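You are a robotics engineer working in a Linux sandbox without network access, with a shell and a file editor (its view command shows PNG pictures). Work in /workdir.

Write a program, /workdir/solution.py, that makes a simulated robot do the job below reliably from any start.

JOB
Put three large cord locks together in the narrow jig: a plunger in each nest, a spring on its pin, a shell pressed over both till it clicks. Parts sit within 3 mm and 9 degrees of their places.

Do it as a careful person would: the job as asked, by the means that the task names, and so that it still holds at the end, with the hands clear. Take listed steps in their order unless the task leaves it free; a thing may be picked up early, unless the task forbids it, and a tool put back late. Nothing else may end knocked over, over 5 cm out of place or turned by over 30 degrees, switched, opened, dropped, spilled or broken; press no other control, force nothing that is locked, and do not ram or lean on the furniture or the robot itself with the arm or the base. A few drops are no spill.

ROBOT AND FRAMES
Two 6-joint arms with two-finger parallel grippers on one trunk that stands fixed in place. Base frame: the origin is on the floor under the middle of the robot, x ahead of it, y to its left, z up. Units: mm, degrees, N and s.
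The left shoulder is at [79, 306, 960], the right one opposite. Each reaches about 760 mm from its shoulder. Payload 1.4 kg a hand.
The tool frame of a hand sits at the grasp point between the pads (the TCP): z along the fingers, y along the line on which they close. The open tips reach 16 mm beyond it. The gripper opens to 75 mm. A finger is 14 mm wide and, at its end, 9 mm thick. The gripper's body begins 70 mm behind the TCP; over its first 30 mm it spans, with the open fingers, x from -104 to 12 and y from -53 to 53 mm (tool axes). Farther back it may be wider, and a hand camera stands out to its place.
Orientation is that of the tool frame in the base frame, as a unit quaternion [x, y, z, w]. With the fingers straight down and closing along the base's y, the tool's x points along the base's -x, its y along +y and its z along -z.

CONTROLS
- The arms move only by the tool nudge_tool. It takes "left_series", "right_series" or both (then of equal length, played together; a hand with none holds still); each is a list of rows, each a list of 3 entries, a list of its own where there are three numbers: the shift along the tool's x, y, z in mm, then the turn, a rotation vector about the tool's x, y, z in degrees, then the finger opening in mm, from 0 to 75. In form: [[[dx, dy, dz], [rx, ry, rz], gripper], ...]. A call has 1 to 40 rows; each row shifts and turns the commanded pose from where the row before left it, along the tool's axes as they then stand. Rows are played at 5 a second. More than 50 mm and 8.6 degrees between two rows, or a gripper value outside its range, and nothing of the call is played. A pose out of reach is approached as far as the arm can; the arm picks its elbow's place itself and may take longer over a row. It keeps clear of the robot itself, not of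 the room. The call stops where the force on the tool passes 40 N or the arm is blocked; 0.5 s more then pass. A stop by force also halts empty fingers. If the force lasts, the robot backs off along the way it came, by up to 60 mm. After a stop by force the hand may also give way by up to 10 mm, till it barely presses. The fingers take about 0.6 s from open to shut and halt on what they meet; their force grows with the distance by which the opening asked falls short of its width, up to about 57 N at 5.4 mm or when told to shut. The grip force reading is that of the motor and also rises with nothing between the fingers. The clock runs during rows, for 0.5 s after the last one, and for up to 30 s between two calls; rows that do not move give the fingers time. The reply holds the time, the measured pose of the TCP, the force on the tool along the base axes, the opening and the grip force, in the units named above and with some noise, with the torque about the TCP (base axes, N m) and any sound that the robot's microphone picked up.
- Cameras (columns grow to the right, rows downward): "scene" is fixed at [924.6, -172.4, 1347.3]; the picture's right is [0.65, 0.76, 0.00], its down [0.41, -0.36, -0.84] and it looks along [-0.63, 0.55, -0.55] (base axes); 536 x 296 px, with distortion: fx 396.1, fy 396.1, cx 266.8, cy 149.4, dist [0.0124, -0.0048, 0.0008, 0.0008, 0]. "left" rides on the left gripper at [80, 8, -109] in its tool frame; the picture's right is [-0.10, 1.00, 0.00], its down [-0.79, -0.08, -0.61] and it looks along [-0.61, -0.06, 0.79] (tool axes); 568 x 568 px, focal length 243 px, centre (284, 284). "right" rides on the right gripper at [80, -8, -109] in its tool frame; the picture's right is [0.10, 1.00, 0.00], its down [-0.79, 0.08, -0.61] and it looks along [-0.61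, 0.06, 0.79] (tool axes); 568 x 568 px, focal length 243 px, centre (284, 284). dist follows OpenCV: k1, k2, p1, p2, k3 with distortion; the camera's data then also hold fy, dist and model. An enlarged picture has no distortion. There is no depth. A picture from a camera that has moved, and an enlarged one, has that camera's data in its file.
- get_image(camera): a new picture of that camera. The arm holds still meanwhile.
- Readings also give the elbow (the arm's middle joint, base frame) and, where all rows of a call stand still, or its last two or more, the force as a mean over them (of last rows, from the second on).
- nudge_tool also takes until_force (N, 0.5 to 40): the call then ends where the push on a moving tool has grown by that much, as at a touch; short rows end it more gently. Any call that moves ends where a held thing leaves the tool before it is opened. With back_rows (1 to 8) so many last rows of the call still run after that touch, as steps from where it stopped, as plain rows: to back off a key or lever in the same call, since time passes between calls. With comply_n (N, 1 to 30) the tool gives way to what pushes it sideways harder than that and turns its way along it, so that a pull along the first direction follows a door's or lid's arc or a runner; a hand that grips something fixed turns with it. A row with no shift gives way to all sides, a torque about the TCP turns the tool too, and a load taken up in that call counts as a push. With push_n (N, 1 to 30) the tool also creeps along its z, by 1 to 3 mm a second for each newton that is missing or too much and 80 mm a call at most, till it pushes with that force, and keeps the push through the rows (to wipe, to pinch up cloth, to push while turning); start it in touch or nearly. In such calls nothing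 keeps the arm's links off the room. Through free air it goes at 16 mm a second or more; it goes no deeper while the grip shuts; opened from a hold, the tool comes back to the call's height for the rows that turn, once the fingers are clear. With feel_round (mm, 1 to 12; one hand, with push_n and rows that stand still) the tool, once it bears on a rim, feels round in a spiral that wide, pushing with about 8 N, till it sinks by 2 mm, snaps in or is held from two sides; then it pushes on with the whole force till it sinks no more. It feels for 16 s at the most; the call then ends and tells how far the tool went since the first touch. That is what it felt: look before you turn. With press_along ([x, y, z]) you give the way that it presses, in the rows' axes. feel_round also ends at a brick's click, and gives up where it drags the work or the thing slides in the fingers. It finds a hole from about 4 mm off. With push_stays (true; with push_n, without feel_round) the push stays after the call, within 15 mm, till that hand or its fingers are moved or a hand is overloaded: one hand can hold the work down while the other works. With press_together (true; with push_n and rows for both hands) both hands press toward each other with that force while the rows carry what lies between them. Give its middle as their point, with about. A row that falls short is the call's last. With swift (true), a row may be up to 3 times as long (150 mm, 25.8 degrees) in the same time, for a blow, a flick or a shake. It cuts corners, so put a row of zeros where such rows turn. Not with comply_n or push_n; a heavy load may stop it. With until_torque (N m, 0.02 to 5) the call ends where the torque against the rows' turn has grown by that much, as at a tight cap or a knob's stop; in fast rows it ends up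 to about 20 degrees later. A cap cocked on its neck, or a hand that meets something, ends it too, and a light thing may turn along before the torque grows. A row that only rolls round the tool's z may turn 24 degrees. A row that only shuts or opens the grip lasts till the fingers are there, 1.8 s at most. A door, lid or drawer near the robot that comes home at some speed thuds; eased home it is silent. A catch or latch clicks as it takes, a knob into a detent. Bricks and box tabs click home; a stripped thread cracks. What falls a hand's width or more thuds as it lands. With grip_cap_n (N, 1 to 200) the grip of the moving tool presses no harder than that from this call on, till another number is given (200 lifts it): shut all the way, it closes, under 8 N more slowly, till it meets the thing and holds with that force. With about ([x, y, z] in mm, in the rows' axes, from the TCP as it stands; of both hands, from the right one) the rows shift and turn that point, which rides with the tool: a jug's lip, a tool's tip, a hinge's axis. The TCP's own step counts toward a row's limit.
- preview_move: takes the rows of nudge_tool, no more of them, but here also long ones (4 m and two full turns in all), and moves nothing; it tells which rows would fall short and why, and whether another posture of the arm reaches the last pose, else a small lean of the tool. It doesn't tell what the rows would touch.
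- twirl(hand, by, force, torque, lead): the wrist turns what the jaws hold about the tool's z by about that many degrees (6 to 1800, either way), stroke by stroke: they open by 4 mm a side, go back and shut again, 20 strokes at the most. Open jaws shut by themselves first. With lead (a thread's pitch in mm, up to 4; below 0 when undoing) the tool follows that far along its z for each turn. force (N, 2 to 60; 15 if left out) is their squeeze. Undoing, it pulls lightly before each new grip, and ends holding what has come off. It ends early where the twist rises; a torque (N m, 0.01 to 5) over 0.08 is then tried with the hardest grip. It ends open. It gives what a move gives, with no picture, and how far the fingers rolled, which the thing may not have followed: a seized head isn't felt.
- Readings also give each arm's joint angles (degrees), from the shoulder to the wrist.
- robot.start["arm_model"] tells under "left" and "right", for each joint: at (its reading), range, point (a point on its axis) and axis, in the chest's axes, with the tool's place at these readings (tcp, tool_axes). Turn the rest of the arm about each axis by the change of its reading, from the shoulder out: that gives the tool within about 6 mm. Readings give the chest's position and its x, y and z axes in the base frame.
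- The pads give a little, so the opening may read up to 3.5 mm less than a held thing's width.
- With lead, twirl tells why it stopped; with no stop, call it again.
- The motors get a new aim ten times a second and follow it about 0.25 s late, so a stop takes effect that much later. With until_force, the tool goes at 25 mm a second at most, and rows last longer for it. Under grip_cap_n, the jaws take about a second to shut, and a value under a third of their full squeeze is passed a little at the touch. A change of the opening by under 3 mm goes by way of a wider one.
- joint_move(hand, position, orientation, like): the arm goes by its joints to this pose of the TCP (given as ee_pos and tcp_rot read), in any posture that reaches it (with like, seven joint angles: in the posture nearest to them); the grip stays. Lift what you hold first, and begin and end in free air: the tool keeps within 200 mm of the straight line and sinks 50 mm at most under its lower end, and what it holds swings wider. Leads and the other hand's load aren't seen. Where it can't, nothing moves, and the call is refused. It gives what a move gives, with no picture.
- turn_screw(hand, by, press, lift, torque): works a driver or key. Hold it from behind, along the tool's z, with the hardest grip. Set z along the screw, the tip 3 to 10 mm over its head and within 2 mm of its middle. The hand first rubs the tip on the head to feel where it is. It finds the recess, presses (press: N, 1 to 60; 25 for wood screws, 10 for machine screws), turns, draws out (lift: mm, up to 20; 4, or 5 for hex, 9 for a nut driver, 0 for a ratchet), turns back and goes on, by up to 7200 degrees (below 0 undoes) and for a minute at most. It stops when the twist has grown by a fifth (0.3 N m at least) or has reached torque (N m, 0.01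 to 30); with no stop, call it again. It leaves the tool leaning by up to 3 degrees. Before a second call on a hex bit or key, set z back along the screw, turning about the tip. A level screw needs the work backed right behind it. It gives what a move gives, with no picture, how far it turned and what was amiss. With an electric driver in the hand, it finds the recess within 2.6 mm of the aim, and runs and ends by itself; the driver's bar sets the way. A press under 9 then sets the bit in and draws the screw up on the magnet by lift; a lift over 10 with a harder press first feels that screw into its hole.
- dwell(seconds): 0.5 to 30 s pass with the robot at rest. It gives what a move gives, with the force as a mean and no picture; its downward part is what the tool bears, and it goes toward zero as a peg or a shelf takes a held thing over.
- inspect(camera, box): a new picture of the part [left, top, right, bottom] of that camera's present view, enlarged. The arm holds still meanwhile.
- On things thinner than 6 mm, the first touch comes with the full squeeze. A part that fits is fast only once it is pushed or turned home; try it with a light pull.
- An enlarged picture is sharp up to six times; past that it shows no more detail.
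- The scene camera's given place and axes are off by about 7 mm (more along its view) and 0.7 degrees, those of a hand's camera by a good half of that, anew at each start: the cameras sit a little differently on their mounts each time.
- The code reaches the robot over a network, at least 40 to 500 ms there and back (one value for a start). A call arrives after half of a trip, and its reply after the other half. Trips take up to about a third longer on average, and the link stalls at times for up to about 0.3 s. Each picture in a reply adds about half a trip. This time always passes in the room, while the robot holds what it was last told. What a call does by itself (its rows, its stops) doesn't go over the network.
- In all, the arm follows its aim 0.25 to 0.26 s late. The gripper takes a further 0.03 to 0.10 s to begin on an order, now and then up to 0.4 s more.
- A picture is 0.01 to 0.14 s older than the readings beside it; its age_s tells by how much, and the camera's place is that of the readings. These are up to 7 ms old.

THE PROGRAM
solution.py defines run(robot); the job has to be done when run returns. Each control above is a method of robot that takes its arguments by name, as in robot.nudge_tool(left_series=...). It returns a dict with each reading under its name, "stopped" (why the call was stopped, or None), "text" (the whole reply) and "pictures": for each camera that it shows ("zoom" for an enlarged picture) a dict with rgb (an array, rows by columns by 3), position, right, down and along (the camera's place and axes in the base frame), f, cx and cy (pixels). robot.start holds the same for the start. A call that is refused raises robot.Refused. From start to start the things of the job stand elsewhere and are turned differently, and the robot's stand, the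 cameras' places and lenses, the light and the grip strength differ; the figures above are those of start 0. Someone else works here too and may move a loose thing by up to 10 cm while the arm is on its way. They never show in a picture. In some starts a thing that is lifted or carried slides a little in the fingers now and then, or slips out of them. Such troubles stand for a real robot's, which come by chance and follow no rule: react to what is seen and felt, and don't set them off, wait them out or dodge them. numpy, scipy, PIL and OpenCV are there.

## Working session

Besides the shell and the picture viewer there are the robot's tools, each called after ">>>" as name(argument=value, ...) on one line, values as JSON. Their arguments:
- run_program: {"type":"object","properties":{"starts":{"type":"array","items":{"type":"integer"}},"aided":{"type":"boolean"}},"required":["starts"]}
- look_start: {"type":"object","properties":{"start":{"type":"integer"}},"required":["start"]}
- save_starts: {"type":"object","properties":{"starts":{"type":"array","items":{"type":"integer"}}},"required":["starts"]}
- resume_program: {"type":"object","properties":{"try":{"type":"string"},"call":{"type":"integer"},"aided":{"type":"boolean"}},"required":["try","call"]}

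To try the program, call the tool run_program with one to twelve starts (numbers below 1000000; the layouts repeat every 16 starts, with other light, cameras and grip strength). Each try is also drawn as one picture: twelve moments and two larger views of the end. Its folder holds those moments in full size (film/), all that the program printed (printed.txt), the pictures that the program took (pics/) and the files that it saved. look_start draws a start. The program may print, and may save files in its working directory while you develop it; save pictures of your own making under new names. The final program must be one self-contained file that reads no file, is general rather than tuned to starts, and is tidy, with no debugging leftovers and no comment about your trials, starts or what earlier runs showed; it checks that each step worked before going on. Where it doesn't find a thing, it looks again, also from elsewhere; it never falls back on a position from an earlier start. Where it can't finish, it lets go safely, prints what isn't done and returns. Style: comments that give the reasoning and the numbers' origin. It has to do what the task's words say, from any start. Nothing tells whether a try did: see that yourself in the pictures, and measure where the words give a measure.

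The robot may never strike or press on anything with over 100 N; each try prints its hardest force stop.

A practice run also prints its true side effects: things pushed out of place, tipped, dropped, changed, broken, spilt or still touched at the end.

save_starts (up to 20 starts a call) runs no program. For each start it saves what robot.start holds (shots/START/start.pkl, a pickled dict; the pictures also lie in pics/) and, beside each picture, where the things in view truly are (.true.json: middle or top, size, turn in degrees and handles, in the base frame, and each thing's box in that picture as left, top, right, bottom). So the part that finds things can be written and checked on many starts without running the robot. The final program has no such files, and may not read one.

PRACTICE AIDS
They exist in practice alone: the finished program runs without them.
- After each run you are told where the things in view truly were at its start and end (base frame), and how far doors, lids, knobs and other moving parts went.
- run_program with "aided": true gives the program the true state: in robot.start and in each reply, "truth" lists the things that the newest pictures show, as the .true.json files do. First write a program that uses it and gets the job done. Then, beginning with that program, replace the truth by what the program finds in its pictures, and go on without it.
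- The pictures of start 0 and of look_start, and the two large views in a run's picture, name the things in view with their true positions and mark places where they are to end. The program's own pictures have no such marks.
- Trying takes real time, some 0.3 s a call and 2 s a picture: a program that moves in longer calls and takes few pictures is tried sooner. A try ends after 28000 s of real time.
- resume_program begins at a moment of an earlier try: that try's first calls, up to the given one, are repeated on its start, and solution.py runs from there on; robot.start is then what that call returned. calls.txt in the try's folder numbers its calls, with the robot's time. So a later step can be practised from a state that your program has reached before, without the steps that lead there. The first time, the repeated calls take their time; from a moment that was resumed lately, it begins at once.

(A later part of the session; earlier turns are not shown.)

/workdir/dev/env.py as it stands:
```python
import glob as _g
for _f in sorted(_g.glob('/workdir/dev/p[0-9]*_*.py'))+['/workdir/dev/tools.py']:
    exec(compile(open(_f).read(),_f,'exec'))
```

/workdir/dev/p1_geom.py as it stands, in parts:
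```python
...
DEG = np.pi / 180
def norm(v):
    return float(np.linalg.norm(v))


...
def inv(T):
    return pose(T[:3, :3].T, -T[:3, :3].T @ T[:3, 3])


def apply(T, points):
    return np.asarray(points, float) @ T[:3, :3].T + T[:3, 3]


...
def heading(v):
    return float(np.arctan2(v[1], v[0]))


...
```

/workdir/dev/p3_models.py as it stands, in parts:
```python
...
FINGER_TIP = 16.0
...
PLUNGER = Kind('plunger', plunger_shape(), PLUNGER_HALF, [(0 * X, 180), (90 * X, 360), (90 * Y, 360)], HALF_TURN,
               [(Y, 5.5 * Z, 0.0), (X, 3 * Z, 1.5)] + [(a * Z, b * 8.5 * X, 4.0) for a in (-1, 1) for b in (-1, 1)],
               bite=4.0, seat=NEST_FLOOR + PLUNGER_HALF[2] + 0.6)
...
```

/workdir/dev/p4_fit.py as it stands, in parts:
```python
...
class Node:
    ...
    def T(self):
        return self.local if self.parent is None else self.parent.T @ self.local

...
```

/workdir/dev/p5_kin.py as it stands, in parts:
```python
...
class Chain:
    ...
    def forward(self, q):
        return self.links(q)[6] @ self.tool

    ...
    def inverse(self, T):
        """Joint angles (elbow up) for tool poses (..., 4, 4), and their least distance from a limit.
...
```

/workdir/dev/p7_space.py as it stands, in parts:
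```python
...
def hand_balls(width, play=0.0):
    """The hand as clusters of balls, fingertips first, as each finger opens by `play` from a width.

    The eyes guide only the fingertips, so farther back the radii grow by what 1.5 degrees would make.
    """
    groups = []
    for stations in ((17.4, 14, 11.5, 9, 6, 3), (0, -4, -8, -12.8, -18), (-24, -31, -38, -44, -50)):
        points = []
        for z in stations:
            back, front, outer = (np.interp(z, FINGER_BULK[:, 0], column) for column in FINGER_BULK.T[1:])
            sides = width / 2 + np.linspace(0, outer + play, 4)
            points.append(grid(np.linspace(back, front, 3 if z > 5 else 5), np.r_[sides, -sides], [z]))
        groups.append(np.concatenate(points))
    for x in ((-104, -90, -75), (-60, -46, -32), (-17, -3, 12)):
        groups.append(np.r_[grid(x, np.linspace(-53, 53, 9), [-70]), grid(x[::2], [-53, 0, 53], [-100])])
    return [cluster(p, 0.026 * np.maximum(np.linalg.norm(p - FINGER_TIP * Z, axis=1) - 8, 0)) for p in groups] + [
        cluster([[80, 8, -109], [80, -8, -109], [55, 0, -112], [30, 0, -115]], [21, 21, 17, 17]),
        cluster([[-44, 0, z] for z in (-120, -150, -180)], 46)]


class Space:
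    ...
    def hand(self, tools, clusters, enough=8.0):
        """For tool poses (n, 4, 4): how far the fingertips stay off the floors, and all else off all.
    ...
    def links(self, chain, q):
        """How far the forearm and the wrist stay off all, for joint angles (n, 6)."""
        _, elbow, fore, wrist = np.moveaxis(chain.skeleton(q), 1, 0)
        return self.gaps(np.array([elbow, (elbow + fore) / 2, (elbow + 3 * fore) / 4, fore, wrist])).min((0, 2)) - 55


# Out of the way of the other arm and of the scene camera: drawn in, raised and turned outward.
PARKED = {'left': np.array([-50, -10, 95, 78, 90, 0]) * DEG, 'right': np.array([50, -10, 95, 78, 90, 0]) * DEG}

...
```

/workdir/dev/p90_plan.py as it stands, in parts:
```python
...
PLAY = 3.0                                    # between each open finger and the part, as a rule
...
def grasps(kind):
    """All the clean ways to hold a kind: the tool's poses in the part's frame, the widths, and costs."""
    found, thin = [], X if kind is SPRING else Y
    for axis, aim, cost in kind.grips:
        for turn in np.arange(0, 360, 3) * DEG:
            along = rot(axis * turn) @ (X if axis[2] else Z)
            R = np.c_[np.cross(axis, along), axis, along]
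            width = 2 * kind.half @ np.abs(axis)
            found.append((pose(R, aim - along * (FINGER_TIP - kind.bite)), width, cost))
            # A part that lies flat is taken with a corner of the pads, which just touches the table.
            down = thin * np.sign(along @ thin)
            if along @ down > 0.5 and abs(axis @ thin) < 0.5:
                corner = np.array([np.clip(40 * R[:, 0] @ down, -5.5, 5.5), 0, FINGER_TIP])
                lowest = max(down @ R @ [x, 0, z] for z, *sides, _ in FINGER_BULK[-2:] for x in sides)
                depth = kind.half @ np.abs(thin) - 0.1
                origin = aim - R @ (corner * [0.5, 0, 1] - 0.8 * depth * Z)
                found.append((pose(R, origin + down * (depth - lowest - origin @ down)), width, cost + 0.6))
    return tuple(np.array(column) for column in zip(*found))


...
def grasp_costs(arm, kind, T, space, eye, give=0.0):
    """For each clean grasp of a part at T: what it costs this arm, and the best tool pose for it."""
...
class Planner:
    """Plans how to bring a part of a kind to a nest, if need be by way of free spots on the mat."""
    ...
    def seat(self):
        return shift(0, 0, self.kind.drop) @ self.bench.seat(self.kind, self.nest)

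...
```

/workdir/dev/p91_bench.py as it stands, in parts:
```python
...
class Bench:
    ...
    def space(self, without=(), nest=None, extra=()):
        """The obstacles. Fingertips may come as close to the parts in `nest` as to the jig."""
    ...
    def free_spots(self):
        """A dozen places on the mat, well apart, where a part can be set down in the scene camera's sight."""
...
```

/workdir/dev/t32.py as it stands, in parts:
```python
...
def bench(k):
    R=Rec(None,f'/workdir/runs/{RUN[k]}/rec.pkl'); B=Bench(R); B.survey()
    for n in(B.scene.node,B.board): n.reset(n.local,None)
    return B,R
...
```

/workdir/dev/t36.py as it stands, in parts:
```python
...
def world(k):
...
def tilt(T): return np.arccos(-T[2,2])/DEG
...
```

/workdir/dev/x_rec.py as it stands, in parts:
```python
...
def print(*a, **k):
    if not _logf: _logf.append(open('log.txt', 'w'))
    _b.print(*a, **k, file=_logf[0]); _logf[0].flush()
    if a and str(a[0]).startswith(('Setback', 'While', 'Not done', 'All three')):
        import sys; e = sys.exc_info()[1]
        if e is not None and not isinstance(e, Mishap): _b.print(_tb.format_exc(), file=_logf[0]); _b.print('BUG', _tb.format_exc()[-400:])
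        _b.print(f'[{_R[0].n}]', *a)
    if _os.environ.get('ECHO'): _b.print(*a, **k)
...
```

```bash
cd /workdir/dev; cat > t72.py <<'EOF'
from t36 import *
np.set_printoptions(precision=1,suppress=True,linewidth=200)
for k in map(int,sys.argv[1:]):
    job=world(k); B=job.bench
    flat=[p for p in B.parts if p.T[2,2]<0.5][-1]; kind=flat.kind
    B.parts=[flat]
    P=Planner(B,kind,1); stops,table,left=P.detours
    up=np.array([s[2,2] for s in stops]); keys,widths,plain=grasps(kind)
    hold=(table+left[:,None])[up>0.5].min(0); hold=np.minimum(hold,P.last)
    print(k,kind.name,'last',P.last.min())
    for sp in B.free_spots():
        I=[i for i,s in enumerate(stops) if norm(s[:2,3]-sp[:2])<1 and abs(up[i])<0.5]
        tot=table[I]+hold; i,j=np.unravel_index(tot.argmin(),tot.shape); key=j%len(keys); U=np.nonzero(up>0.5)[0]; u=U[(table[U,j]+left[U]).argmin()]
        arm=B.arms[j//len(keys)]
        t1=grasp_costs(arm,kind,stops[I[i]],B.space(),P.eye)[1][key]; t2=grasp_costs(arm,kind,stops[u],B.space(),P.eye)[1][key]
        print('  ',apply(inv(B.jig.T),sp)[:2],[round(norm((sp-a.chain.points[0])[:2])) for a in B.arms],'total',tot.min().round(1),'pick',table[I[i],j].round(1),'place',table[u,j].round(1),'left',left[u].round(1),'direct',P.last[j].round(1),'plain',plain[key],'tilt',tilt(t1).round(),t1[2,0].round(2),tilt(t2).round(), 'n yaws<+3',(tot.min(1)<tot.min()+3).sum())
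EOF
OMP_NUM_THREADS=1 timeout 500 python t72.py 6 9 > /tmp/pa.txt & OMP_NUM_THREADS=1 timeout 500 python t72.py 11 12 7 > /tmp/pb.txt; wait; cat /tmp/pa.txt /tmp/pb.txt
```

```text
6 shell last 0.15139648323976757
   [-200. -105.] [380, 476] total inf pick inf place inf left 6.6 direct inf plain 0.0 tilt 90.0 0.0 180.0 n yaws<+3 0
   [-200. -210.] [381, 372] total inf pick inf place inf left 6.6 direct inf plain 0.0 tilt 90.0 0.0 180.0 n yaws<+3 0
   [ 205. -210.] [784, 516] total inf pick inf place inf left 6.6 direct inf plain 0.0 tilt 90.0 0.0 180.0 n yaws<+3 0
   [ 190. -105.] [768, 587] total inf pick inf place inf left 6.6 direct inf plain 0.0 tilt 90.0 0.0 180.0 n yaws<+3 0
   [  -5. -270.] [584, 344] total inf pick inf place inf left 6.6 direct inf plain 0.0 tilt 90.0 0.0 180.0 n yaws<+3 0
   [-110. -270.] [482, 313] total inf pick inf place inf left 6.6 direct inf plain 0.0 tilt 90.0 0.0 180.0 n yaws<+3 0
   [ 100. -270.] [687, 401] total inf pick inf place inf left 6.6 direct inf plain 0.0 tilt 90.0 0.0 180.0 n yaws<+3 0
   [175. -15.] [764, 654] total inf pick inf place inf left 6.6 direct inf plain 0.0 tilt 90.0 0.0 180.0 n yaws<+3 0
   [-260.   -0.] [352, 589] total inf pick inf place inf left 6.6 direct inf plain 0.0 tilt 90.0 0.0 180.0 n yaws<+3 0
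   [-260. -150.] [317, 442] total inf pick inf place inf left 6.6 direct inf plain 0.0 tilt 90.0 0.0 180.0 n yaws<+3 0
   [-170.  -30.] [425, 549] total inf pick inf place inf left 6.6 direct inf plain 0.0 tilt 90.0 0.0 180.0 n yaws<+3 0
   [ 145. -165.] [722, 512] total inf pick inf place inf left 6.6 direct inf plain 0.0 tilt 90.0 0.0 180.0 n yaws<+3 0
9 shell last 0.09208105718078875
   [-200. -105.] [343, 634] total inf pick inf place inf left 6.2 direct inf plain 0.0 tilt 90.0 0.0 180.0 n yaws<+3 0
   [-200. -210.] [298, 532] total inf pick inf place inf left 6.2 direct inf plain 0.0 tilt 90.0 0.0 180.0 n yaws<+3 0
   [ 205. -210.] [696, 581] total inf pick inf place inf left 6.2 direct inf plain 0.0 tilt 90.0 0.0 180.0 n yaws<+3 0
   [-215.  -15.] [390, 725] total inf pick inf place inf left 6.2 direct inf plain 0.0 tilt 90.0 0.0 180.0 n yaws<+3 0
   [205.   0.] [751, 773] total inf pick inf place inf left 6.2 direct inf plain 0.0 tilt 90.0 0.0 180.0 n yaws<+3 0
   [  -5. -270.] [481, 458] total inf pick inf place inf left 6.2 direct inf plain 0.0 tilt 90.0 0.0 180.0 n yaws<+3 0
   [ 100. -270.] [586, 484] total inf pick inf place inf left 6.2 direct inf plain 0.0 tilt 90.0 0.0 180.0 n yaws<+3 0
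   [-110. -270.] [377, 457] total inf pick inf place inf left 6.2 direct inf plain 0.0 tilt 90.0 0.0 180.0 n yaws<+3 0
   [-185.   60.] [466, 793] total inf pick inf place inf left 6.2 direct inf plain 0.0 tilt 90.0 0.0 180.0 n yaws<+3 0
   [ 205. -105.] [716, 676] total inf pick inf place inf left 6.2 direct inf plain 0.0 tilt 90.0 0.0 180.0 n yaws<+3 0
   [-245. -270.] [242, 488] total inf pick inf place inf left 6.2 direct inf plain 0.0 tilt 90.0 0.0 180.0 n yaws<+3 0
   [-260. -150.] [269, 606] total inf pick inf place inf left 6.2 direct inf plain 0.0 tilt 90.0 0.0 180.0 n yaws<+3 0
11 shell last 2.225488614238066
   [-185. -240.] [259, 532] total inf pick inf place inf left 9.4 direct inf plain 0.0 tilt 90.0 0.0 180.0 n yaws<+3 0
   [ 220. -270.] [652, 777] total inf pick inf place inf left 9.4 direct inf plain 0.0 tilt 90.0 0.0 180.0 n yaws<+3 0
   [205.  -0.] [632, 949] total inf pick inf place inf left 9.4 direct inf plain 0.0 tilt 90.0 0.0 180.0 n yaws<+3 0
   [205. -75.] [622, 894] total inf pick inf place inf left 9.4 direct inf plain 0.0 tilt 90.0 0.0 180.0 n yaws<+3 0
   [ -50. -270.] [394, 579] total inf pick inf place inf left 9.4 direct inf plain 0.0 tilt 90.0 0.0 180.0 n yaws<+3 0
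   [  25. -270.] [465, 628] total inf pick inf place inf left 9.4 direct inf plain 0.0 tilt 90.0 0.0 180.0 n yaws<+3 0
   [-185. -120.] [230, 643] total inf pick inf place inf left 9.4 direct inf plain 0.0 tilt 90.0 0.0 180.0 n yaws<+3 0
   [ 100. -270.] [536, 682] total inf pick inf place inf left 9.4 direct inf plain 0.0 tilt 90.0 0.0 180.0 n yaws<+3 0
   [ 220. -150.] [636, 852] total inf pick inf place inf left 9.4 direct inf plain 0.0 tilt 90.0 0.0 180.0 n yaws<+3 0
   [-200.  -45.] [229, 709] total inf pick inf place inf left 9.4 direct inf plain 0.0 tilt 90.0 0.0 180.0 n yaws<+3 0
   [-260.   30.] [217, 767] total inf pick inf place inf left 9.4 direct inf plain 0.0 tilt 90.0 0.0 180.0 n yaws<+3 0
   [-260. -120.] [155, 621] total inf pick inf place inf left 9.4 direct inf plain 0.0 tilt 90.0 0.0 180.0 n yaws<+3 0
12 shell last 3.6600128133922993
   [-200. -105.] [452, 740] total inf pick inf place inf left 10.0 direct inf plain 0.0 tilt 90.0 0.0 180.0 n yaws<+3 0
   [-200. -180.] [377, 697] total inf pick inf place inf left 10.0 direct inf plain 0.0 tilt 90.0 0.0 180.0 n yaws<+3 0
   [-215.  -30.] [527, 799] total inf pick inf place inf left 10.0 direct inf plain 0.0 tilt 90.0 0.0 180.0 n yaws<+3 0
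   [ 205. -210.] [544, 391] total inf pick inf place inf left 10.0 direct inf plain 0.0 tilt 90.0 0.0 180.0 n yaws<+3 0
   [-200. -255.] [302, 659] total inf pick inf place inf left 10.0 direct inf plain 0.0 tilt 90.0 0.0 180.0 n yaws<+3 0
   [ 190. -105.] [606, 492] total inf pick inf place inf left 10.0 direct inf plain 0.0 tilt 90.0 0.0 180.0 n yaws<+3 0
   [  -5. -270.] [355, 485] total inf pick inf place inf left 10.0 direct inf plain 0.0 tilt 90.0 0.0 180.0 n yaws<+3 0
   [  70. -270.] [403, 427] total inf pick inf place inf left 10.0 direct inf plain 0.0 tilt 90.0 0.0 180.0 n yaws<+3 0
   [ -80. -270.] [316, 547] total inf pick inf place inf left 10.0 direct inf plain 0.0 tilt 90.0 0.0 180.0 n yaws<+3 0
   [-185.   45.] [603, 829] total inf pick inf place inf left 10.0 direct inf plain 0.0 tilt 90.0 0.0 180.0 n yaws<+3 0
   [205.   0.] [697, 585] total inf pick inf place inf left 10.0 direct inf plain 0.0 tilt 90.0 0.0 180.0 n yaws<+3 0
   [-80.  60.] [631, 773] total inf pick inf place inf left 10.0 direct inf plain 0.0 tilt 90.0 0.0 180.0 n yaws<+3 0
7 plunger last 0.36289169588735665
   [-200. -105.] [421, 594] total 3.4 pick 1.6 place 1.3 left 4.7 direct 1.9 plain 0.0 tilt 45.0 -0.71 45.0 n yaws<+3 4
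   [-200. -180.] [352, 548] total 3.4 pick 1.7 place 1.5 left 4.7 direct 1.7 plain 0.0 tilt 48.0 -0.74 42.0 n yaws<+3 5
   [-215.  -30.] [487, 657] total 5.4 pick 3.7 place 1.5 left 4.7 direct 1.7 plain 0.0 tilt 48.0 -0.74 42.0 n yaws<+3 2
   [ 205. -210.] [628, 291] total 2.6 pick 2.2 place 0.4 left 4.7 direct 0.4 plain 0.0 tilt 48.0 0.74 42.0 n yaws<+3 7
   [-200. -255.] [287, 508] total 3.4 pick 1.7 place 1.5 left 4.7 direct 1.7 plain 0.0 tilt 48.0 -0.74 42.0 n yaws<+3 4
   [ 190. -105.] [671, 397] total 5.4 pick 3.7 place 1.5 left 4.7 direct 1.7 plain 0.0 tilt 48.0 -0.74 42.0 n yaws<+3 6
   [205. -30.] [728, 470] total 5.4 pick 3.7 place 1.5 left 4.7 direct 1.7 plain 0.0 tilt 48.0 -0.74 42.0 n yaws<+3 3
   [  -5. -270.] [416, 339] total 3.4 pick 1.7 place 1.5 left 4.7 direct 1.7 plain 0.0 tilt 48.0 -0.74 42.0 n yaws<+3 4
   [ -80. -270.] [356, 398] total 3.4 pick 1.7 place 1.5 left 4.7 direct 1.7 plain 0.0 tilt 48.0 -0.74 42.0 n yaws<+3 5
   [-170.   45.] [572, 684] total 7.9 pick 6.3 place 1.5 left 4.7 direct 1.7 plain 0.0 tilt 48.0 -0.74 42.0 n yaws<+3 1
   [ 130. -270.] [535, 256] total 3.4 pick 1.7 place 1.5 left 4.7 direct 1.7 plain 0.0 tilt 48.0 -0.74 42.0 n yaws<+3 5
```

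```bash
cd /workdir/dev; python - <<'EOF'
import re
s=open('p7_space.py').read()
s=s.replace("0.026 * np.maximum(np.linalg.norm(p - FINGER_TIP * Z, axis=1) - 8, 0)","0.026 * np.maximum(np.hypot(p[:, 0], p[:, 2] - FINGER_TIP) - 8, 0)")
s=s.replace("'right': np.array([50, -10, 95, 78, 90, 0])","'right': np.array([-50, -10, 95, 78, 90, 0])")
open('p7_space.py','w').write(s)
s=open('p90_plan.py').read()
s=s.replace("depth = kind.half @ np.abs(thin) - 0.1","depth = min(kind.half @ np.abs(thin) - 0.1, 5.0)")
open('p90_plan.py','w').write(s)
EOF
cat > t73.py <<'EOF'
from t36 import *
np.set_printoptions(precision=1,suppress=True,linewidth=200)
job=world(0); 
for a in job.bench.arms: print(a.hand, a.chain.axes[0], a.chain.out, a.chain.limits[0]/DEG, [a.chain.forward(np.array([q,-10,95,78,90,0])*DEG)[:3,3] for q in (-50,0,50)])
for k in (4,5):
    job=world(k); B=job.bench; B.parts=[]; T=B.seat(PLUNGER,2); space=B.space(nest=2)
    keys,widths,plain=grasps(PLUNGER)
    for arm in B.arms:
        print(k,arm.hand,'r',norm((T[:3,3]-arm.chain.points[0])[:2]).round(),'heading',(heading(T[:3,3]-arm.chain.points[0])-heading(B.jig.T[:3,0]))/DEG)
        for tw in T@PLUNGER.twins:
            tools=tw@keys; q,room=arm.chain.inverse(tools)
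            for i in np.nonzero((room>0)&(abs(tools[:,2,1])<0.3)&(tools[:,2,2]<-0.3))[0]:
                cl=[space.hand(tools[i:i+1],[hand_balls(widths[i],PLAY)[0],c])[1,0] for c in hand_balls(widths[i],PLAY)]
                print('   w',widths[i].round(),'tilt',tilt(tools[i]).round(),'q',q[i]/DEG,'floor',space.hand(tools[i:i+1],hand_balls(widths[i],PLAY))[0].round(1),np.array(cl),'links',space.links(arm.chain,q[i:i+1]).round())
EOF
OMP_NUM_THREADS=1 timeout 500 python t72.py 6 11 > /tmp/pa.txt & OMP_NUM_THREADS=1 timeout 500 python t73.py > /tmp/pb.txt; wait; cat /tmp/pa.txt /tmp/pb.txt
```

```text
6 shell last 0.15139648323976757
   [-200. -105.] [380, 476] total 14.7 pick 7.1 place 3.3 left 4.3 direct inf plain 2.1 tilt 36.0 0.59 54.0 n yaws<+3 4
   [-200. -210.] [381, 372] total 12.8 pick 7.2 place 3.5 left 4.3 direct 5.7 plain 2.1 tilt 36.0 0.59 54.0 n yaws<+3 3
   [ 205. -210.] [784, 516] total 13.9 pick 8.2 place 3.5 left 4.3 direct 5.7 plain 2.1 tilt 36.0 0.59 54.0 n yaws<+3 6
   [ 190. -105.] [768, 587] total 15.8 pick 3.5 place 8.0 left 4.3 direct inf plain 2.1 tilt 42.0 -0.67 48.0 n yaws<+3 5
   [  -5. -270.] [584, 344] total 11.0 pick 5.3 place 3.5 left 4.3 direct 5.7 plain 2.1 tilt 36.0 0.59 54.0 n yaws<+3 4
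   [-110. -270.] [482, 313] total 10.8 pick 5.1 place 3.5 left 4.3 direct 5.7 plain 2.1 tilt 36.0 0.59 54.0 n yaws<+3 5
   [ 100. -270.] [687, 401] total 13.1 pick 8.0 place 3.1 left 4.3 direct 5.1 plain 2.1 tilt 39.0 0.63 51.0 n yaws<+3 8
   [175. -15.] [764, 654] total 17.4 pick 5.7 place 7.5 left 4.3 direct inf plain 2.1 tilt 45.0 -0.71 45.0 n yaws<+3 2
   [-260.   -0.] [352, 589] total 14.7 pick 7.1 place 3.3 left 4.3 direct inf plain 2.1 tilt 36.0 0.59 54.0 n yaws<+3 2
   [-260. -150.] [317, 442] total 12.8 pick 7.1 place 3.5 left 4.3 direct 5.7 plain 2.1 tilt 36.0 0.59 54.0 n yaws<+3 6
   [-170.  -30.] [425, 549] total 15.1 pick 7.4 place 3.3 left 4.3 direct inf plain 2.1 tilt 36.0 0.59 54.0 n yaws<+3 4
   [ 145. -165.] [722, 512] total 13.8 pick 8.1 place 3.5 left 4.3 direct 5.7 plain 2.1 tilt 36.0 0.59 54.0 n yaws<+3 4
11 shell last 2.225488614238066
   [-185. -240.] [259, 532] total 9.4 pick 3.8 place 5.8 left 8.1 direct 5.6 plain 2.1 tilt 48.0 -0.74 42.0 n yaws<+3 4
   [ 220. -270.] [652, 777] total 12.0 pick 6.4 place 5.8 left 8.1 direct 5.6 plain 2.1 tilt 48.0 -0.74 42.0 n yaws<+3 2
   [205.  -0.] [632, 949] total 19.2 pick 4.7 place 6.2 left 8.3 direct inf plain 2.1 tilt 42.0 -0.67 48.0 n yaws<+3 2
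   [205. -75.] [622, 894] total 17.2 pick 9.8 place 5.5 left 8.3 direct 7.4 plain 2.1 tilt 45.0 -0.71 45.0 n yaws<+3 1
   [ -50. -270.] [394, 579] total 11.4 pick 5.8 place 5.8 left 8.1 direct 5.6 plain 2.1 tilt 48.0 -0.74 42.0 n yaws<+3 10
   [  25. -270.] [465, 628] total 11.4 pick 5.8 place 5.8 left 8.1 direct 5.6 plain 2.1 tilt 48.0 -0.74 42.0 n yaws<+3 4
   [-185. -120.] [230, 643] total 11.8 pick 4.3 place 5.5 left 8.3 direct 7.4 plain 2.1 tilt 45.0 -0.71 45.0 n yaws<+3 5
   [ 100. -270.] [536, 682] total 11.8 pick 6.2 place 5.8 left 8.1 direct 5.6 plain 2.1 tilt 48.0 -0.74 42.0 n yaws<+3 3
   [ 220. -150.] [636, 852] total 15.2 pick 7.8 place 5.5 left 8.3 direct 7.4 plain 2.1 tilt 45.0 -0.71 45.0 n yaws<+3 2
   [-200.  -45.] [229, 709] total 11.4 pick 5.8 place 5.8 left 8.1 direct 5.6 plain 2.1 tilt 48.0 -0.74 42.0 n yaws<+3 2
   [-260.   30.] [217, 767] total 13.2 pick 8.1 place 5.5 left 6.3 direct 5.1 plain 2.1 tilt 39.0 0.63 51.0 n yaws<+3 1
   [-260. -120.] [155, 621] total 10.8 pick 5.1 place 5.3 left 8.3 direct 5.7 plain 2.1 tilt 36.0 0.59 54.0 n yaws<+3 7
left [ 0.  0. -1.] [ 1. -0.  0.] [-148.  173.] [array([ 215.1,  484.7, 1058.3]), array([ 301.2,  300. , 1058.3]), array([ 215. ,  115.3, 1058.3])]
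right [0. 0. 1.] [ 1. -0.  0.] [-148.  173.] [array([ 214.9, -484.7, 1058.3]), array([ 301.1, -300. , 1058.3]), array([ 215. , -115.2, 1058.3])]Traceback (most recent call last):
  File "/workdir/dev/t73.py", line 9, in <module>
    print(k,arm.hand,'r',norm((T[:3,3]-arm.chain.points[0])[:2]).round(),'heading',(heading(T[:3,3]-arm.chain.points[0])-heading(B.jig.T[:3,0]))/DEG)
                         ^^^^^^^^^^^^^^^^^^^^^^^^^^^^^^^^^^^^^^^^^^^^^
AttributeError: 'float' object has no attribute 'round'
```

```bash
cd /workdir/dev; sed -i "s/norm((T\[:3,3\]-arm.chain.points\[0\])\[:2\]).round()/round(norm((T[:3,3]-arm.chain.points[0])[:2]))/" t73.py; OMP_NUM_THREADS=1 timeout 500 python t73.py
```

```text
left [ 0.  0. -1.] [ 1. -0.  0.] [-148.  173.] [array([ 215.1,  484.7, 1058.3]), array([ 301.2,  300. , 1058.3]), array([ 215. ,  115.3, 1058.3])]
right [0. 0. 1.] [ 1. -0.  0.] [-148.  173.] [array([ 214.9, -484.7, 1058.3]), array([ 301.1, -300. , 1058.3]), array([ 215. , -115.2, 1058.3])]
4 left r 693 heading 18.727393311290925
   w 6.0 tilt 72.0 q [ 21.4  72.2  66.5 -29.1  67.3  -7.8] floor [2.9] [  2.9   7.    8.    8.    8.    8.  -39.    8. ] links [46.]
   w 6.0 tilt 69.0 q [ 21.7  71.9  64.  -23.2  67.9  -9. ] floor [2.9] [  2.9   7.7   8.    8.    8.    8.  -34.8   8. ] links [54.]
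   w 6.0 tilt 66.0 q [ 21.9  71.9  60.9 -17.   68.6 -10. ] floor [3.] [  3.    8.    8.    8.    8.    8.  -27.4   8. ] links [62.]
   w 6.0 tilt 63.0 q [ 22.1  72.4  57.1 -10.5  69.4 -11.1] floor [3.1] [  3.1   8.    8.    8.    8.    8.  -20.2   8. ] links [69.]
   w 6.0 tilt 60.0 q [ 22.4  73.4  52.4  -3.7  70.2 -12. ] floor [3.1] [  3.1   8.    8.    8.    8.    8.  -19.6   8. ] links [76.]
   w 6.0 tilt 57.0 q [ 22.7  75.1  46.5   3.6  71.1 -12.9] floor [3.2] [  3.2   8.    8.    8.    8.    8.  -12.    8. ] links [83.]
   w 6.0 tilt 54.0 q [ 22.9  77.9  38.5  11.8  72.  -13.7] floor [3.4] [ 3.4  8.   8.   8.   8.   8.  -4.4  8. ] links [89.]
   w 6.0 tilt 51.0 q [ 23.2  83.4  25.   22.7  72.9 -14.4] floor [3.5] [3.5 8.  8.  8.  8.  8.  3.2 8. ] links [89.]
4 right r 683 heading 70.39526130069677
   w 31.0 tilt 72.0 q [ 19.4  70.7  70.5 -31.5  66.1  -8.3] floor [0.4] [  0.4   6.1   8.    8.    8.    8.  -36.9   8. ] links [43.]
   w 31.0 tilt 72.0 q [ 19.3  70.4  71.8 -32.5  66.   -8.3] floor [-1.7] [ -1.7   8.    8.    8.    8.    8.  -39.    8. ] links [41.]
   w 31.0 tilt 69.0 q [ 19.6  70.2  68.3 -25.6  66.8  -9.5] floor [0.4] [  0.4   6.3   8.    8.    8.    8.  -29.5   8. ] links [51.]
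   w 31.0 tilt 69.0 q [ 19.5  69.8  69.7 -26.6  66.7  -9.5] floor [-1.6] [ -1.6   8.    8.    8.    8.    8.  -31.5   8. ] links [49.]
   w 31.0 tilt 66.0 q [ 19.9  70.1  65.5 -19.5  67.6 -10.6] floor [0.5] [  0.5   6.4   8.    8.    8.    8.  -22.1   8. ] links [59.]
   w 31.0 tilt 66.0 q [ 19.7  69.6  67.1 -20.5  67.4 -10.7] floor [-1.4] [ -1.4   8.    8.    8.    8.    8.  -23.9   8. ] links [57.]
   w 31.0 tilt 63.0 q [ 20.2  70.3  62.1 -13.2  68.4 -11.7] floor [0.6] [  0.6   6.7   8.    8.    8.    8.  -14.6   8. ] links [66.]
   w 31.0 tilt 63.0 q [ 20.   69.7  63.8 -14.3  68.2 -11.7] floor [-1.2] [ -1.2   8.    8.    8.    8.    8.  -16.3   8. ] links [65.]
   w 31.0 tilt 60.0 q [ 20.4  71.   58.   -6.6  69.2 -12.6] floor [0.6] [  0.6   7.4   8.    8.    8.    8.  -14.    8. ] links [74.]
   w 31.0 tilt 60.0 q [ 20.3  70.3  59.9  -7.8  69.1 -12.7] floor [-1.] [ -1.    8.    8.    8.    8.    8.  -10.2   8. ] links [72.]
   w 31.0 tilt 57.0 q [ 20.7  72.2  52.9   0.2  70.2 -13.6] floor [0.7] [ 0.7  8.   8.   8.   8.   8.  -6.9  8. ] links [80.]
   w 31.0 tilt 57.0 q [ 20.6  71.3  55.1  -1.   70.  -13.7] floor [-0.7] [-0.7  8.   8.   8.   8.   8.  -8.3  8. ] links [79.]
   w 31.0 tilt 54.0 q [ 21.   74.2  46.6   7.6  71.1 -14.4] floor [0.9] [0.9 8.  8.  8.  8.  8.  0.7 8. ] links [87.]
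   w 31.0 tilt 54.0 q [ 20.9  73.1  49.2   6.2  71.  -14.5] floor [-0.4] [-0.4  8.   8.   8.   8.   8.  -0.6  8. ] links [85.]
   w 31.0 tilt 51.0 q [ 21.3  77.3  38.1  16.   72.1 -15.2] floor [1.] [1. 8. 8. 8. 8. 8. 8. 8.] links [93.]
   w 31.0 tilt 51.0 q [ 21.2  75.7  41.6  14.1  72.  -15.3] floor [-0.1] [-0.1  8.   8.   8.   8.   8.   7.1  8. ] links [92.]
   w 31.0 tilt 48.0 q [ 21.6  83.8  22.9  27.7  73.1 -15.8] floor [1.] [1. 8. 8. 8. 8. 8. 8. 8.] links [93.]
   w 31.0 tilt 48.0 q [ 21.5  80.5  29.9  24.   73.  -16. ] floor [-0.] [-0.  8.  8.  8.  8.  8.  8.  8.] links [91.]
5 left r 690 heading 21.776017265707747
   w 6.0 tilt 72.0 q [ 16.9  72.3  66.1 -28.2  63.6  -9.3] floor [2.9] [  2.9   7.    8.    8.    8.    8.  -39.    8. ] links [46.]
   w 6.0 tilt 69.0 q [ 17.2  71.9  63.7 -22.2  64.4 -10.6] floor [2.9] [  2.9   7.7   8.    8.    8.    8.  -34.8   8. ] links [54.]
   w 6.0 tilt 66.0 q [ 17.4  72.   60.6 -15.9  65.2 -11.9] floor [3.] [  3.    8.    8.    8.    8.    8.  -27.4   8. ] links [61.]
   w 6.0 tilt 63.0 q [ 17.7  72.4  56.8  -9.4  66.1 -13. ] floor [3.1] [  3.1   8.    8.    8.    8.    8.  -20.2   8. ] links [69.]
   w 6.0 tilt 60.0 q [ 18.   73.4  52.1  -2.6  67.1 -14.1] floor [3.1] [  3.1   8.    8.    8.    8.    8.  -19.6   8. ] links [76.]
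   w 6.0 tilt 57.0 q [ 18.3  75.1  46.2   4.7  68.1 -15.1] floor [3.2] [  3.2   8.    8.    8.    8.    8.  -12.    8. ] links [83.]
   w 6.0 tilt 54.0 q [ 18.6  77.9  38.3  12.8  69.1 -16.1] floor [3.4] [ 3.4  8.   8.   8.   8.   8.  -4.4  8. ] links [89.]
   w 6.0 tilt 51.0 q [ 19.   83.5  24.8  23.7  70.2 -16.9] floor [3.5] [3.5 8.  8.  8.  8.  8.  3.2 8. ] links [95.]
5 right r 716 heading 72.23148412584155
   w 31.0 tilt 72.0 q [ 22.7  78.2  54.1 -22.9  68.6  -7.3] floor [0.4] [  0.4   6.1   8.    8.    8.    8.  -36.9   8. ] links [43.]
   w 31.0 tilt 72.0 q [ 22.6  77.6  55.8 -24.1  68.5  -7.4] floor [-1.7] [ -1.7   8.    6.4   8.    8.    8.  -39.    8. ] links [41.]
   w 31.0 tilt 69.0 q [ 22.9  78.3  50.8 -16.6  69.2  -8.4] floor [0.4] [  0.4   6.3   8.    8.    8.    8.  -29.5   8. ] links [51.]
   w 31.0 tilt 69.0 q [ 22.8  77.6  52.9 -17.9  69.1  -8.4] floor [-1.6] [ -1.6   8.    8.    8.    8.    8.  -31.5   8. ] links [49.]
   w 31.0 tilt 66.0 q [23.1 79.  46.6 -9.9 69.9 -9.4] floor [0.5] [  0.5   6.4   8.    8.    8.    8.  -22.1   8. ] links [59.]
   w 31.0 tilt 66.0 q [ 23.   78.1  49.  -11.3  69.7  -9.5] floor [-1.4] [ -1.4   8.    8.    8.    8.    8.  -23.9   8. ] links [57.]
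   w 31.0 tilt 63.0 q [ 23.3  80.4  40.9  -2.5  70.6 -10.4] floor [0.6] [  0.6   6.7   8.    8.    8.    8.  -19.6   8. ] links [66.]
   w 31.0 tilt 63.0 q [ 23.2  79.2  43.8  -4.2  70.5 -10.4] floor [-1.2] [ -1.2   8.    8.    8.    8.    8.  -22.2   8. ] links [65.]
   w 31.0 tilt 60.0 q [ 23.6  83.2  32.6   6.   71.3 -11.2] floor [0.6] [  0.6   7.4   8.    8.    8.    8.  -12.9   8. ] links [74.]
   w 31.0 tilt 60.0 q [ 23.4  81.4  36.7   3.7  71.2 -11.3] floor [-1.] [ -1.    8.    8.    8.    8.    8.  -14.5   8. ] links [72.]
   w 31.0 tilt 57.0 q [ 23.7  86.3  24.4  14.3  72.  -12.2] floor [-0.7] [-0.7  8.   8.   8.   8.   8.  -6.7  8. ] links [79.]
```

```bash
cd /workdir/dev; cat p4_fit.py; cat x_rec.py
```

```text
# ----------------------------------------------------------------------------
# Pictures, and the fit of shapes to the edges in them.
# ----------------------------------------------------------------------------
def spread(mm, deg):
    """Covariance of a pose from its standard deviations."""
    return np.diag(np.r_[np.broadcast_to(mm, 3), np.broadcast_to(deg, 3) * DEG] ** 2)


def round_kernel(radius):
    return cv2.getStructuringElement(cv2.MORPH_ELLIPSE, (2 * max(round(radius), 1) + 1,) * 2)


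class Node:
    """A pose, in its parent's frame if it has one, and its covariance (None: it is given)."""

    def __init__(self, T, shape=None, cov=None, parent=None):
        self.shape, self.parent = shape, parent
        self.reset(T, cov)

    def reset(self, T, cov):
        self.local, self.prior, self.cov, self.prior_cov = T, T, cov, cov

    def loosen(self, mm, deg):
        """Take the last fit as the prior of the next, allowing for so much change."""
        self.reset(self.local, self.cov + spread(mm, deg))

    @property
    def T(self):
        return self.local if self.parent is None else self.parent.T @ self.local

    def lineage(self):
        return [self] + ([] if self.parent is None else self.parent.lineage())

    def levers(self, points, pull):
        """For each free node that carries this one: how its six freedoms act on `pull` at the points."""
        for n in self.lineage():
            if n.cov is not None:
                R = np.eye(3) if n.parent is None else n.parent.T[:3, :3]
                yield n, np.c_[pull @ R, np.cross(points - n.T[:3, 3], pull) @ R]


def hidden(points, eye, things, margin=-0.15):
    result = np.zeros(len(points), bool)
    for thing in things:
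        back = inv(thing.T)
        result |= thing.shape.hides(apply(back, points), apply(back, eye), margin)
    return result


class View:
    """One picture. `cam` is the Node of the camera's pose (x right, y down, z along)."""

    def __init__(self, picture, cam=None, blockers=()):
        self.rgb = picture['rgb']
        self.f, self.c = picture['f'], np.array([picture['cx'], picture['cy']]) - 0.5
        self.k1 = picture['dist'][0] if 'dist' in picture else 0.0
        self.size = np.array(self.rgb.shape[1::-1])
        axes = np.c_[picture['right'], picture['down'], picture['along']]
        self.read = pose(Rotation.from_matrix(axes).as_matrix(), picture['position'])
        self.cam = cam or Node(self.read)
        self.blockers = list(blockers)        # nodes that may stand in the way, as the hands do
        self.fields, self.redrawn = {}, {}
        # The square root evens out the grain and brings up the edges of the dark jig.
        tone = np.sqrt(self.rgb.astype(np.float32) * 255 + 800)
        self.tone, self.grey = cv2.GaussianBlur(tone, (0, 0), 0.7), cv2.GaussianBlur(tone.mean(2), (0, 0), 0.45)

    def frozen(self):
        """This view with the camera taken as given, where it is now."""
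        view = copy.copy(self)
        view.cam, view.redrawn = Node(self.cam.T), {}
        return view

    def project(self, points):
        p = apply(inv(self.cam.T), points)
        xy = p[..., :2] / np.maximum(p[..., 2:], 1.0)
        return xy * (1 + self.k1 * (xy ** 2).sum(-1, keepdims=True)) * self.f + self.c

    def rays(self, pixels):
        xy = (np.asarray(pixels, float) - self.c) / self.f
        xy = xy / (1 + self.k1 * (xy ** 2).sum(-1, keepdims=True))
        return unit(np.concatenate([xy, np.ones_like(xy[..., :1])], -1)) @ self.cam.T[:3, :3].T

    def on_level(self, pixels, z):
        eye, d = self.cam.T[:3, 3], self.rays(pixels)
        return eye + d * ((z - eye[2]) / np.minimum(d[..., 2:], -0.02))

    def scale(self, point):
        """Pixels per mm at a point."""
        return self.f / max(apply(inv(self.cam.T), point)[2], 30.0)

    def inside(self, pixels, border=2):
        return ((pixels > border) & (pixels < self.size - 1 - border)).all(-1)

    def sample(self, image, pixels):
        p = pixels.astype(np.float32)
        return cv2.remap(image, p[..., 0], p[..., 1], cv2.INTER_LINEAR, borderMode=cv2.BORDER_REPLICATE)

    def ripple(self, kernel):
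        """Near 1 where light and dark alternate within the kernel, but 0 at a plain edge."""
        depth = (cv2.morphologyEx(self.grey, cv2.MORPH_CLOSE, kernel)
                 - cv2.morphologyEx(self.grey, cv2.MORPH_OPEN, kernel))
        return depth ** 3 / (depth ** 3 + 11.0 ** 3)

    def wires(self, T):
        """This view, redrawn to be bright where wires cross the axis of a spring at T."""
        a, b = self.project(apply(T, [-Z, Z]))
        way, size = round(heading(b - a) / (10 * DEG)) % 18, max(round(self.scale(T[:3, 3])), 2)
        if (way, size) not in self.redrawn:
            # The kernel is 2 mm long, a little more than the pitch.
            end = np.round(size * np.array([np.cos(way * 10 * DEG), np.sin(way * 10 * DEG)])).astype(int)
            kernel = cv2.line(np.zeros((2 * size + 1,) * 2, np.uint8), (size - end).tolist(),
                              (size + end).tolist(), 1)
            patch = cv2.morphologyEx(self.ripple(kernel), cv2.MORPH_CLOSE, round_kernel(0.7 * size))
            view = self.redrawn[way, size] = copy.copy(self)
            view.tone = np.dstack([cv2.GaussianBlur(patch * 100, (0, 0), 0.5 + 0.12 * size)] * 3)
            view.fields, view.redrawn = {}, {}
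        return self.redrawn[way, size]

    def edge_field(self, blur):
        """Edge direction (angle doubled, so that both senses agree) times a levelled strength."""
        if blur not in self.fields:
            gx, gy = (cv2.Sobel(self.tone, cv2.CV_32F, *k) / 5.3 for k in ((1, 0), (0, 1)))
            power = (gx * gx + gy * gy).mean(2)
            field = np.dstack([(gx * gx - gy * gy).mean(2), 2 * (gx * gy).mean(2)])
            self.fields[blur] = cv2.GaussianBlur(field / (power + 7.0 ** 2)[..., None], (0, 0), blur)
        return self.fields[blur]

    def agreement(self, pixels, across, blur):
        """How well rows of pixels lie on edges of the picture that have the normals `across`."""
        field = self.sample(self.edge_field(blur), pixels)
        score = (field[..., 0] * (across[..., 0] ** 2 - across[..., 1] ** 2)
                 + field[..., 1] * 2 * across[..., 0] * across[..., 1])
        return (score * self.inside(pixels)).mean(-1)

    def match(self, points, directions, blur):
        """The same for edge points in space (guess, point, 3) with their directions."""
        uv = self.project(points)
        return self.agreement(uv, unit(self.project(points + directions) - uv)[..., ::-1] * [1, -1], blur)

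    def blocked(self, points, others=(), own=None):
        return hidden(points, self.cam.T[:3, 3], [o for o in others if o is not own and o not in self.blockers]) | \
            hidden(points, self.cam.T[:3, 3], [b for b in self.blockers if b is not own], 0.4)

    def lever(self, points, across):
        """How far points move along `across` in the picture, per mm that they move in space."""
        uv = self.project(points)
        return np.stack([((self.project(points + 0.01 * e) - uv) * across).sum(1) * 100 for e in (X, Y, Z)], 1)


class Probe:
    """The picture's edge strength across each visible edge point of a body in a view."""

    def __init__(self, view, body, others, reach, step=5.0, soft=0.0):
        self.view, self.body, self.soft = view, body, soft * view.scale(body.T[:3, 3])
        reach = max(reach, 2.5 * self.soft + 2)
        eye = view.cam.T[:3, 3]
        step = max(step / view.scale(body.T[:3, 3]), 0.25)
        p, d, out = body.shape.samples(apply(inv(body.T), eye), step)
        p, d, out = apply(body.T, p), d @ body.T[:3, :3].T, out @ body.T[:3, :3].T
        keep = view.inside(view.project(p)) & ((p - eye) @ view.cam.T[:3, 2] > 20)
        self.whole = int(keep.sum())
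        keep[keep] = ~view.blocked(p[keep], others, body)
        p, d, out = p[keep], d[keep], out[keep]
        self.n, self.points, self.directions = len(p), p, d
        if self.n < 3:
            self.n = 0
            return
        self.uv = view.project(p)
        along = unit(view.project(p + 0.1 * d) - self.uv)
        self.across = along[:, ::-1] * [1, -1]
        self.lever = pull = view.lever(p, self.across)
        self.offsets = np.arange(-reach, reach + 0.1, 0.5 if reach < 8 else 1.0)
        grid = self.uv[:, None] + self.across[:, None] * self.offsets[None, :, None]
        slope = sum(view.sample(view.tone, grid + s * 0.75 * self.across[:, None] + t * along[:, None]) * s
                    for s in (-1, 1) for t in (-1.5, 0, 1.5)) / 3
        strength = np.linalg.norm(slope, axis=2) / np.sqrt(3)
        side = np.sign(((np.cross(d, unit(p - eye)) * out).sum(1))
                       * (np.cross(d, unit(p - eye)) * pull).sum(1))
        strength[slope.sum(2) * side[:, None] > 0] *= 0.35
        # Only ridges count, each at its own sub-pixel place.
        left, mid, right = strength[:, :-2], strength[:, 1:-1], strength[:, 2:]
        ridge = (mid >= left) & (mid > right)
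        fine = 0.5 * (left - right) / np.minimum(left - 2 * mid + right, -1e-6)
        self.places = self.offsets[1:-1] + np.clip(fine, -0.5, 0.5) * (self.offsets[1] - self.offsets[0])
        # Grain gives slopes of 1 to 2 levels; from about 8 on an edge is certain.
        self.weights = np.where(ridge, mid ** 3 / (mid ** 3 + 6.0 ** 3) * (1 + mid / 60), 0.0)

    def seek(self, span):
        """Pull toward the shift of the whole outline, up to span mm, that suits the picture best."""
        reach = min(span * self.view.scale(self.body.T[:3, 3]), 90)
        step = max(1.5, reach / 22)
        shifts = grid(*[np.arange(-reach, reach + 0.1, step)] * 2)
        pick = np.linspace(0, self.n - 1, min(self.n, 160)).astype(int)
        scores = self.view.agreement(self.uv[pick] + shifts[:, None], self.across[pick], round(step * 0.8))
        # Along a straight edge all shifts score alike: a slight bias keeps the least of them.
        best = shifts[(scores - 0.04 * (shifts ** 2).sum(1) / reach ** 2).argmax()]
        self.places, self.weights = (self.across @ best)[:, None], None

    def pull(self, moved, blur):
        """Per point: where the edge is expected, given the points have moved so, and how surely."""
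        if self.weights is None:
            return self.places[:, 0], np.ones(self.n)
        w = self.weights * np.exp(-0.5 * ((self.places - moved[:, None]) / max(blur, self.soft)) ** 2)
        total = w.sum(1)
        return (w * self.places).sum(1) / (total + 1e-9), total / (total + 0.25)

    def support(self, blur=1.0):
        """The share of the points that lie on an edge of the picture."""
        return float(np.minimum(self.pull(np.zeros(self.n), blur)[1] * 1.25, 1).mean()) if self.n else 0.0


def free_nodes(pairs):
    return list(dict.fromkeys(n for view, body in pairs for n in view.cam.lineage() + body.lineage()
                              if n.cov is not None))


def remember(nodes):
    """A function that puts these nodes back as they are now."""
    saved = [(n, n.local, n.cov) for n in nodes]

    def restore():
        for n, local, cov in saved:
            n.local, n.cov = local, cov
    return restore


def fit(pairs, others=(), blurs=(4, 2, 1), step=5.0, seek=0.0):
    """Move the free nodes till the shapes lie on the pictures' edges. pairs: (view, body).

    Each round probes the pictures anew and pulls every edge point toward the ridges within
    about `blur` pixels. With `seek`, a first round looks for the last outline up to so many mm off.
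    Returns the last probes, taken at the result.
    """
    bodies = list(dict.fromkeys([b for _, b in pairs] + list(others)))
    nodes = free_nodes(pairs)
    slot = {n: slice(6 * k, 6 * k + 6) for k, n in enumerate(nodes)}
    size = 6 * len(nodes)
    for turn, blur in enumerate(([2] if seek else []) + list(blurs) if nodes else ()):
        probes = [b.shape.probe(v, b, bodies, 2.5 * blur + 2, step) for v, b in pairs]
        if seek and not turn and probes[-1].n:
            probes[-1].seek(seek)
        probes = [p for p in probes if p.n]
        H0, g0, rows = np.zeros((size, size)), np.zeros(size), []
        for n in nodes:
            H0[slot[n], slot[n]] = np.linalg.inv(n.prior_cov)
            g0[slot[n]] = H0[slot[n], slot[n]] @ gap(n.prior, n.local)
        for p in probes:
            rows.append(np.zeros((p.n, size)))
            for n, part in (*p.body.levers(p.points, p.lever), *p.view.cam.levers(p.points, -p.lever)):
                rows[-1][:, slot[n]] += part
        d, H = np.zeros(size), H0
        for _ in range(8):
            H, g = H0.copy(), g0.copy()
            for p, J in zip(probes, rows):
                target, sure = p.pull(J @ d, blur)
                # Neighbouring points share their errors: each counts as good to 2 pixels only.
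                JW = J.T * (sure / max(2.0, blur, p.soft) ** 2)
                H += JW @ J
                g += JW @ target
            d = np.linalg.solve(H, g)
        cov = np.linalg.inv(H)
        for n in nodes:
            n.local, n.cov = nudged(n.local, d[slot[n]]), cov[slot[n], slot[n]]
    return [b.shape.probe(v, b, bodies, 4, step) for v, b in pairs]


def observe(sights, others=(), least=0.55):
    """Fit one (view, body, seek) after the other, keeping only those that the pictures bear out.

    Right fits have a support of 0.7 or more, wrong ones 0.5 or less.
    Returns each one's support, 0 if it was not kept, or None if too little of it is in sight.
    """
    others = [*others, *(body for _, body, _ in sights)]
    kept, before, result = [], [], []
    for view, body, seek in sights:
        if Probe(view, body, others, 2, 3.0).n < 10:
            result.append(None)
            continue
        pairs = kept + [(view, body)]
        restore = remember(free_nodes(pairs))
        after = [p.support() for p in fit(pairs, others, step=4.0, seek=seek)]
        if after[-1] >= least and all(new > old - 0.12 for new, old in zip(after, before)):
            kept, before = pairs, after
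            result.append(after[-1])
        else:
            restore()
            result.append(0.0)
    return result


def peaks(guesses, scores, apart, count):
    """Indices of the best guesses that differ from each other by more than `apart`."""
    chosen, open_ = [], np.ones(len(scores), bool)
    while len(chosen) < count and open_.any():
        k = int(np.where(open_, scores, -np.inf).argmax())
        chosen.append(k)
        open_ &= (np.abs(guesses - guesses[k]) > apart).any(1)
    return chosen


def grid(*axes):
    return np.stack(np.meshgrid(*axes, indexing='ij'), -1).reshape(-1, len(axes))


def mean_support(probes):
    return sum(p.support() * p.n for p in probes) / max(sum(p.n for p in probes), 1)


def register(view, mover, bodies, wide_deg, others=(), tries=3):
    """Fit `mover`, which carries the camera, to bodies of known pose if it may be off by so many degrees."""
    start, eye = mover.local, view.cam.T[:3, 3]
    probes = [Probe(view, b, [*bodies, *others], 2, 8.0) for b in bodies]
    if sum(p.n for p in probes) < 20:
        return 0.0
    points, directions = (np.concatenate([getattr(p, k) for p in probes]) for k in ('points', 'directions'))
    pick = np.linspace(0, len(points) - 1, 200).astype(int)
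    step = max(3.0 / view.f, wide_deg * DEG / 14)
    pans = np.arange(-wide_deg * DEG, wide_deg * DEG + step / 2, step)
    sight = unit(points.mean(0) - eye)
    side = unit(np.cross(sight, view.cam.T[:3, 0]))
    turns = grid(pans, pans, np.linspace(-1, 1, 7) * wide_deg * DEG) @ [side, np.cross(sight, side), sight]
    R = Rotation.from_rotvec(turns).as_matrix()
    scores = view.match((points[pick] - eye) @ R + eye, directions[pick] @ R, round(step * view.f * 0.8))
    results = []
    for k in peaks(turns, scores, 2.5 * step, tries):
        mover.local = screw(turns[k], eye, 1.0) @ start
        support = mean_support(fit([(view, b) for b in bodies], others, (6, 4, 2, 1), 7.0))
        results.append((support, mover.local, mover.cov))
    support, mover.local, mover.cov = max(results, key=lambda r: r[0])
    return support




# ---- development only: record and replay -----------------------------------
import pickle as _pk, os as _os, time as _time, traceback as _tb
class Rec:
    """Records all calls, or replays those of the log `old`."""
    def __init__(s, robot, old=None):
        s.r = robot; s.n = 0; s.t = 0; s.live = robot is not None
        s.Refused = robot.Refused if s.live else type('Refused', (Exception,), {})
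        if s.live: s.start = robot.start; s.f = open('rec.pkl', 'wb'); _pk.dump(dict(s.start), s.f)
        else: s.f = open(old, 'rb'); s.start = _pk.load(s.f)
    def __getattr__(s, name):
        def call(**k):
            if s.live:
                r = dict(getattr(s.r, name)(**k)); _pk.dump((name, k, r), s.f); s.f.flush()
            else:
                try: nm, ko, r = _pk.load(s.f)
                except EOFError: raise SystemExit('end of log')
                if nm != name or k.get('camera') != ko.get('camera') or set(k) != set(ko): raise SystemExit(f'replay diverged at {s.n + 1}: {name} {list(k)} {k.get("camera")} vs {nm} {list(ko)} {ko.get("camera")}')
                k = ko
            s.n += 1; s.t = r.get('time', s.t); s.last = (name, k, r)
            return r
        return call
def showgap(A, B):
    d = gap(A, B); return f'{d[:3].round(1)} {(d[3:] / DEG).round(1)}'
def draw(view, bodies, up=1, gamma=0.7, step=5, crop=None):
    im = (255 * (view.rgb / 255.) ** gamma).astype(np.uint8); im = cv2.resize(im, None, fx=up, fy=up, interpolation=cv2.INTER_CUBIC)
    for b in bodies:
        p = b.shape.probe(view, b, bodies, 4, step)
        if not p.n: continue
        s = p.pull(np.zeros(p.n), 1.0)[1]
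        for (u, v), k in zip(getattr(p, 'marks', p.uv), np.resize(s, len(getattr(p, 'marks', p.uv)))):
            cv2.circle(im, (int(round(((u + .5) * up - .5) * 8)), int(round(((v + .5) * up - .5) * 8))), 6, (255, 255, 0) if k > .5 else (255, 0, 0), -1, cv2.LINE_AA, 3)
    if crop is not None: im = im[crop[1] * up:crop[3] * up, crop[0] * up:crop[2] * up]
    return im
np.set_printoptions(precision=2, suppress=True, linewidth=220)
import builtins as _b
_logf = []; _R = [None]
def print(*a, **k):
    if not _logf: _logf.append(open('log.txt', 'w'))
    _b.print(*a, **k, file=_logf[0]); _logf[0].flush()
    if a and str(a[0]).startswith(('Setback', 'While', 'Not done', 'All three')):
        import sys; e = sys.exc_info()[1]
        if e is not None and not isinstance(e, Mishap): _b.print(_tb.format_exc(), file=_logf[0]); _b.print('BUG', _tb.format_exc()[-400:])
        _b.print(f'[{_R[0].n}]', *a)
    if _os.environ.get('ECHO'): _b.print(*a, **k)
def shot(n, views, bodies):
    ims = [draw(v, bodies, step=6) for v in views]; h = max(i.shape[0] for i in ims)
    ims = [cv2.resize(i[:, 120:416] if i.shape[0] < 400 else i, (h, h), interpolation=cv2.INTER_CUBIC) for i in ims]
    im = np.hstack(ims); cv2.putText(im, str(n), (4, 22), 0, .8, (255, 0, 255), 2)
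    cv2.imwrite(f'w{n:04d}.jpg', im[..., ::-1])
```

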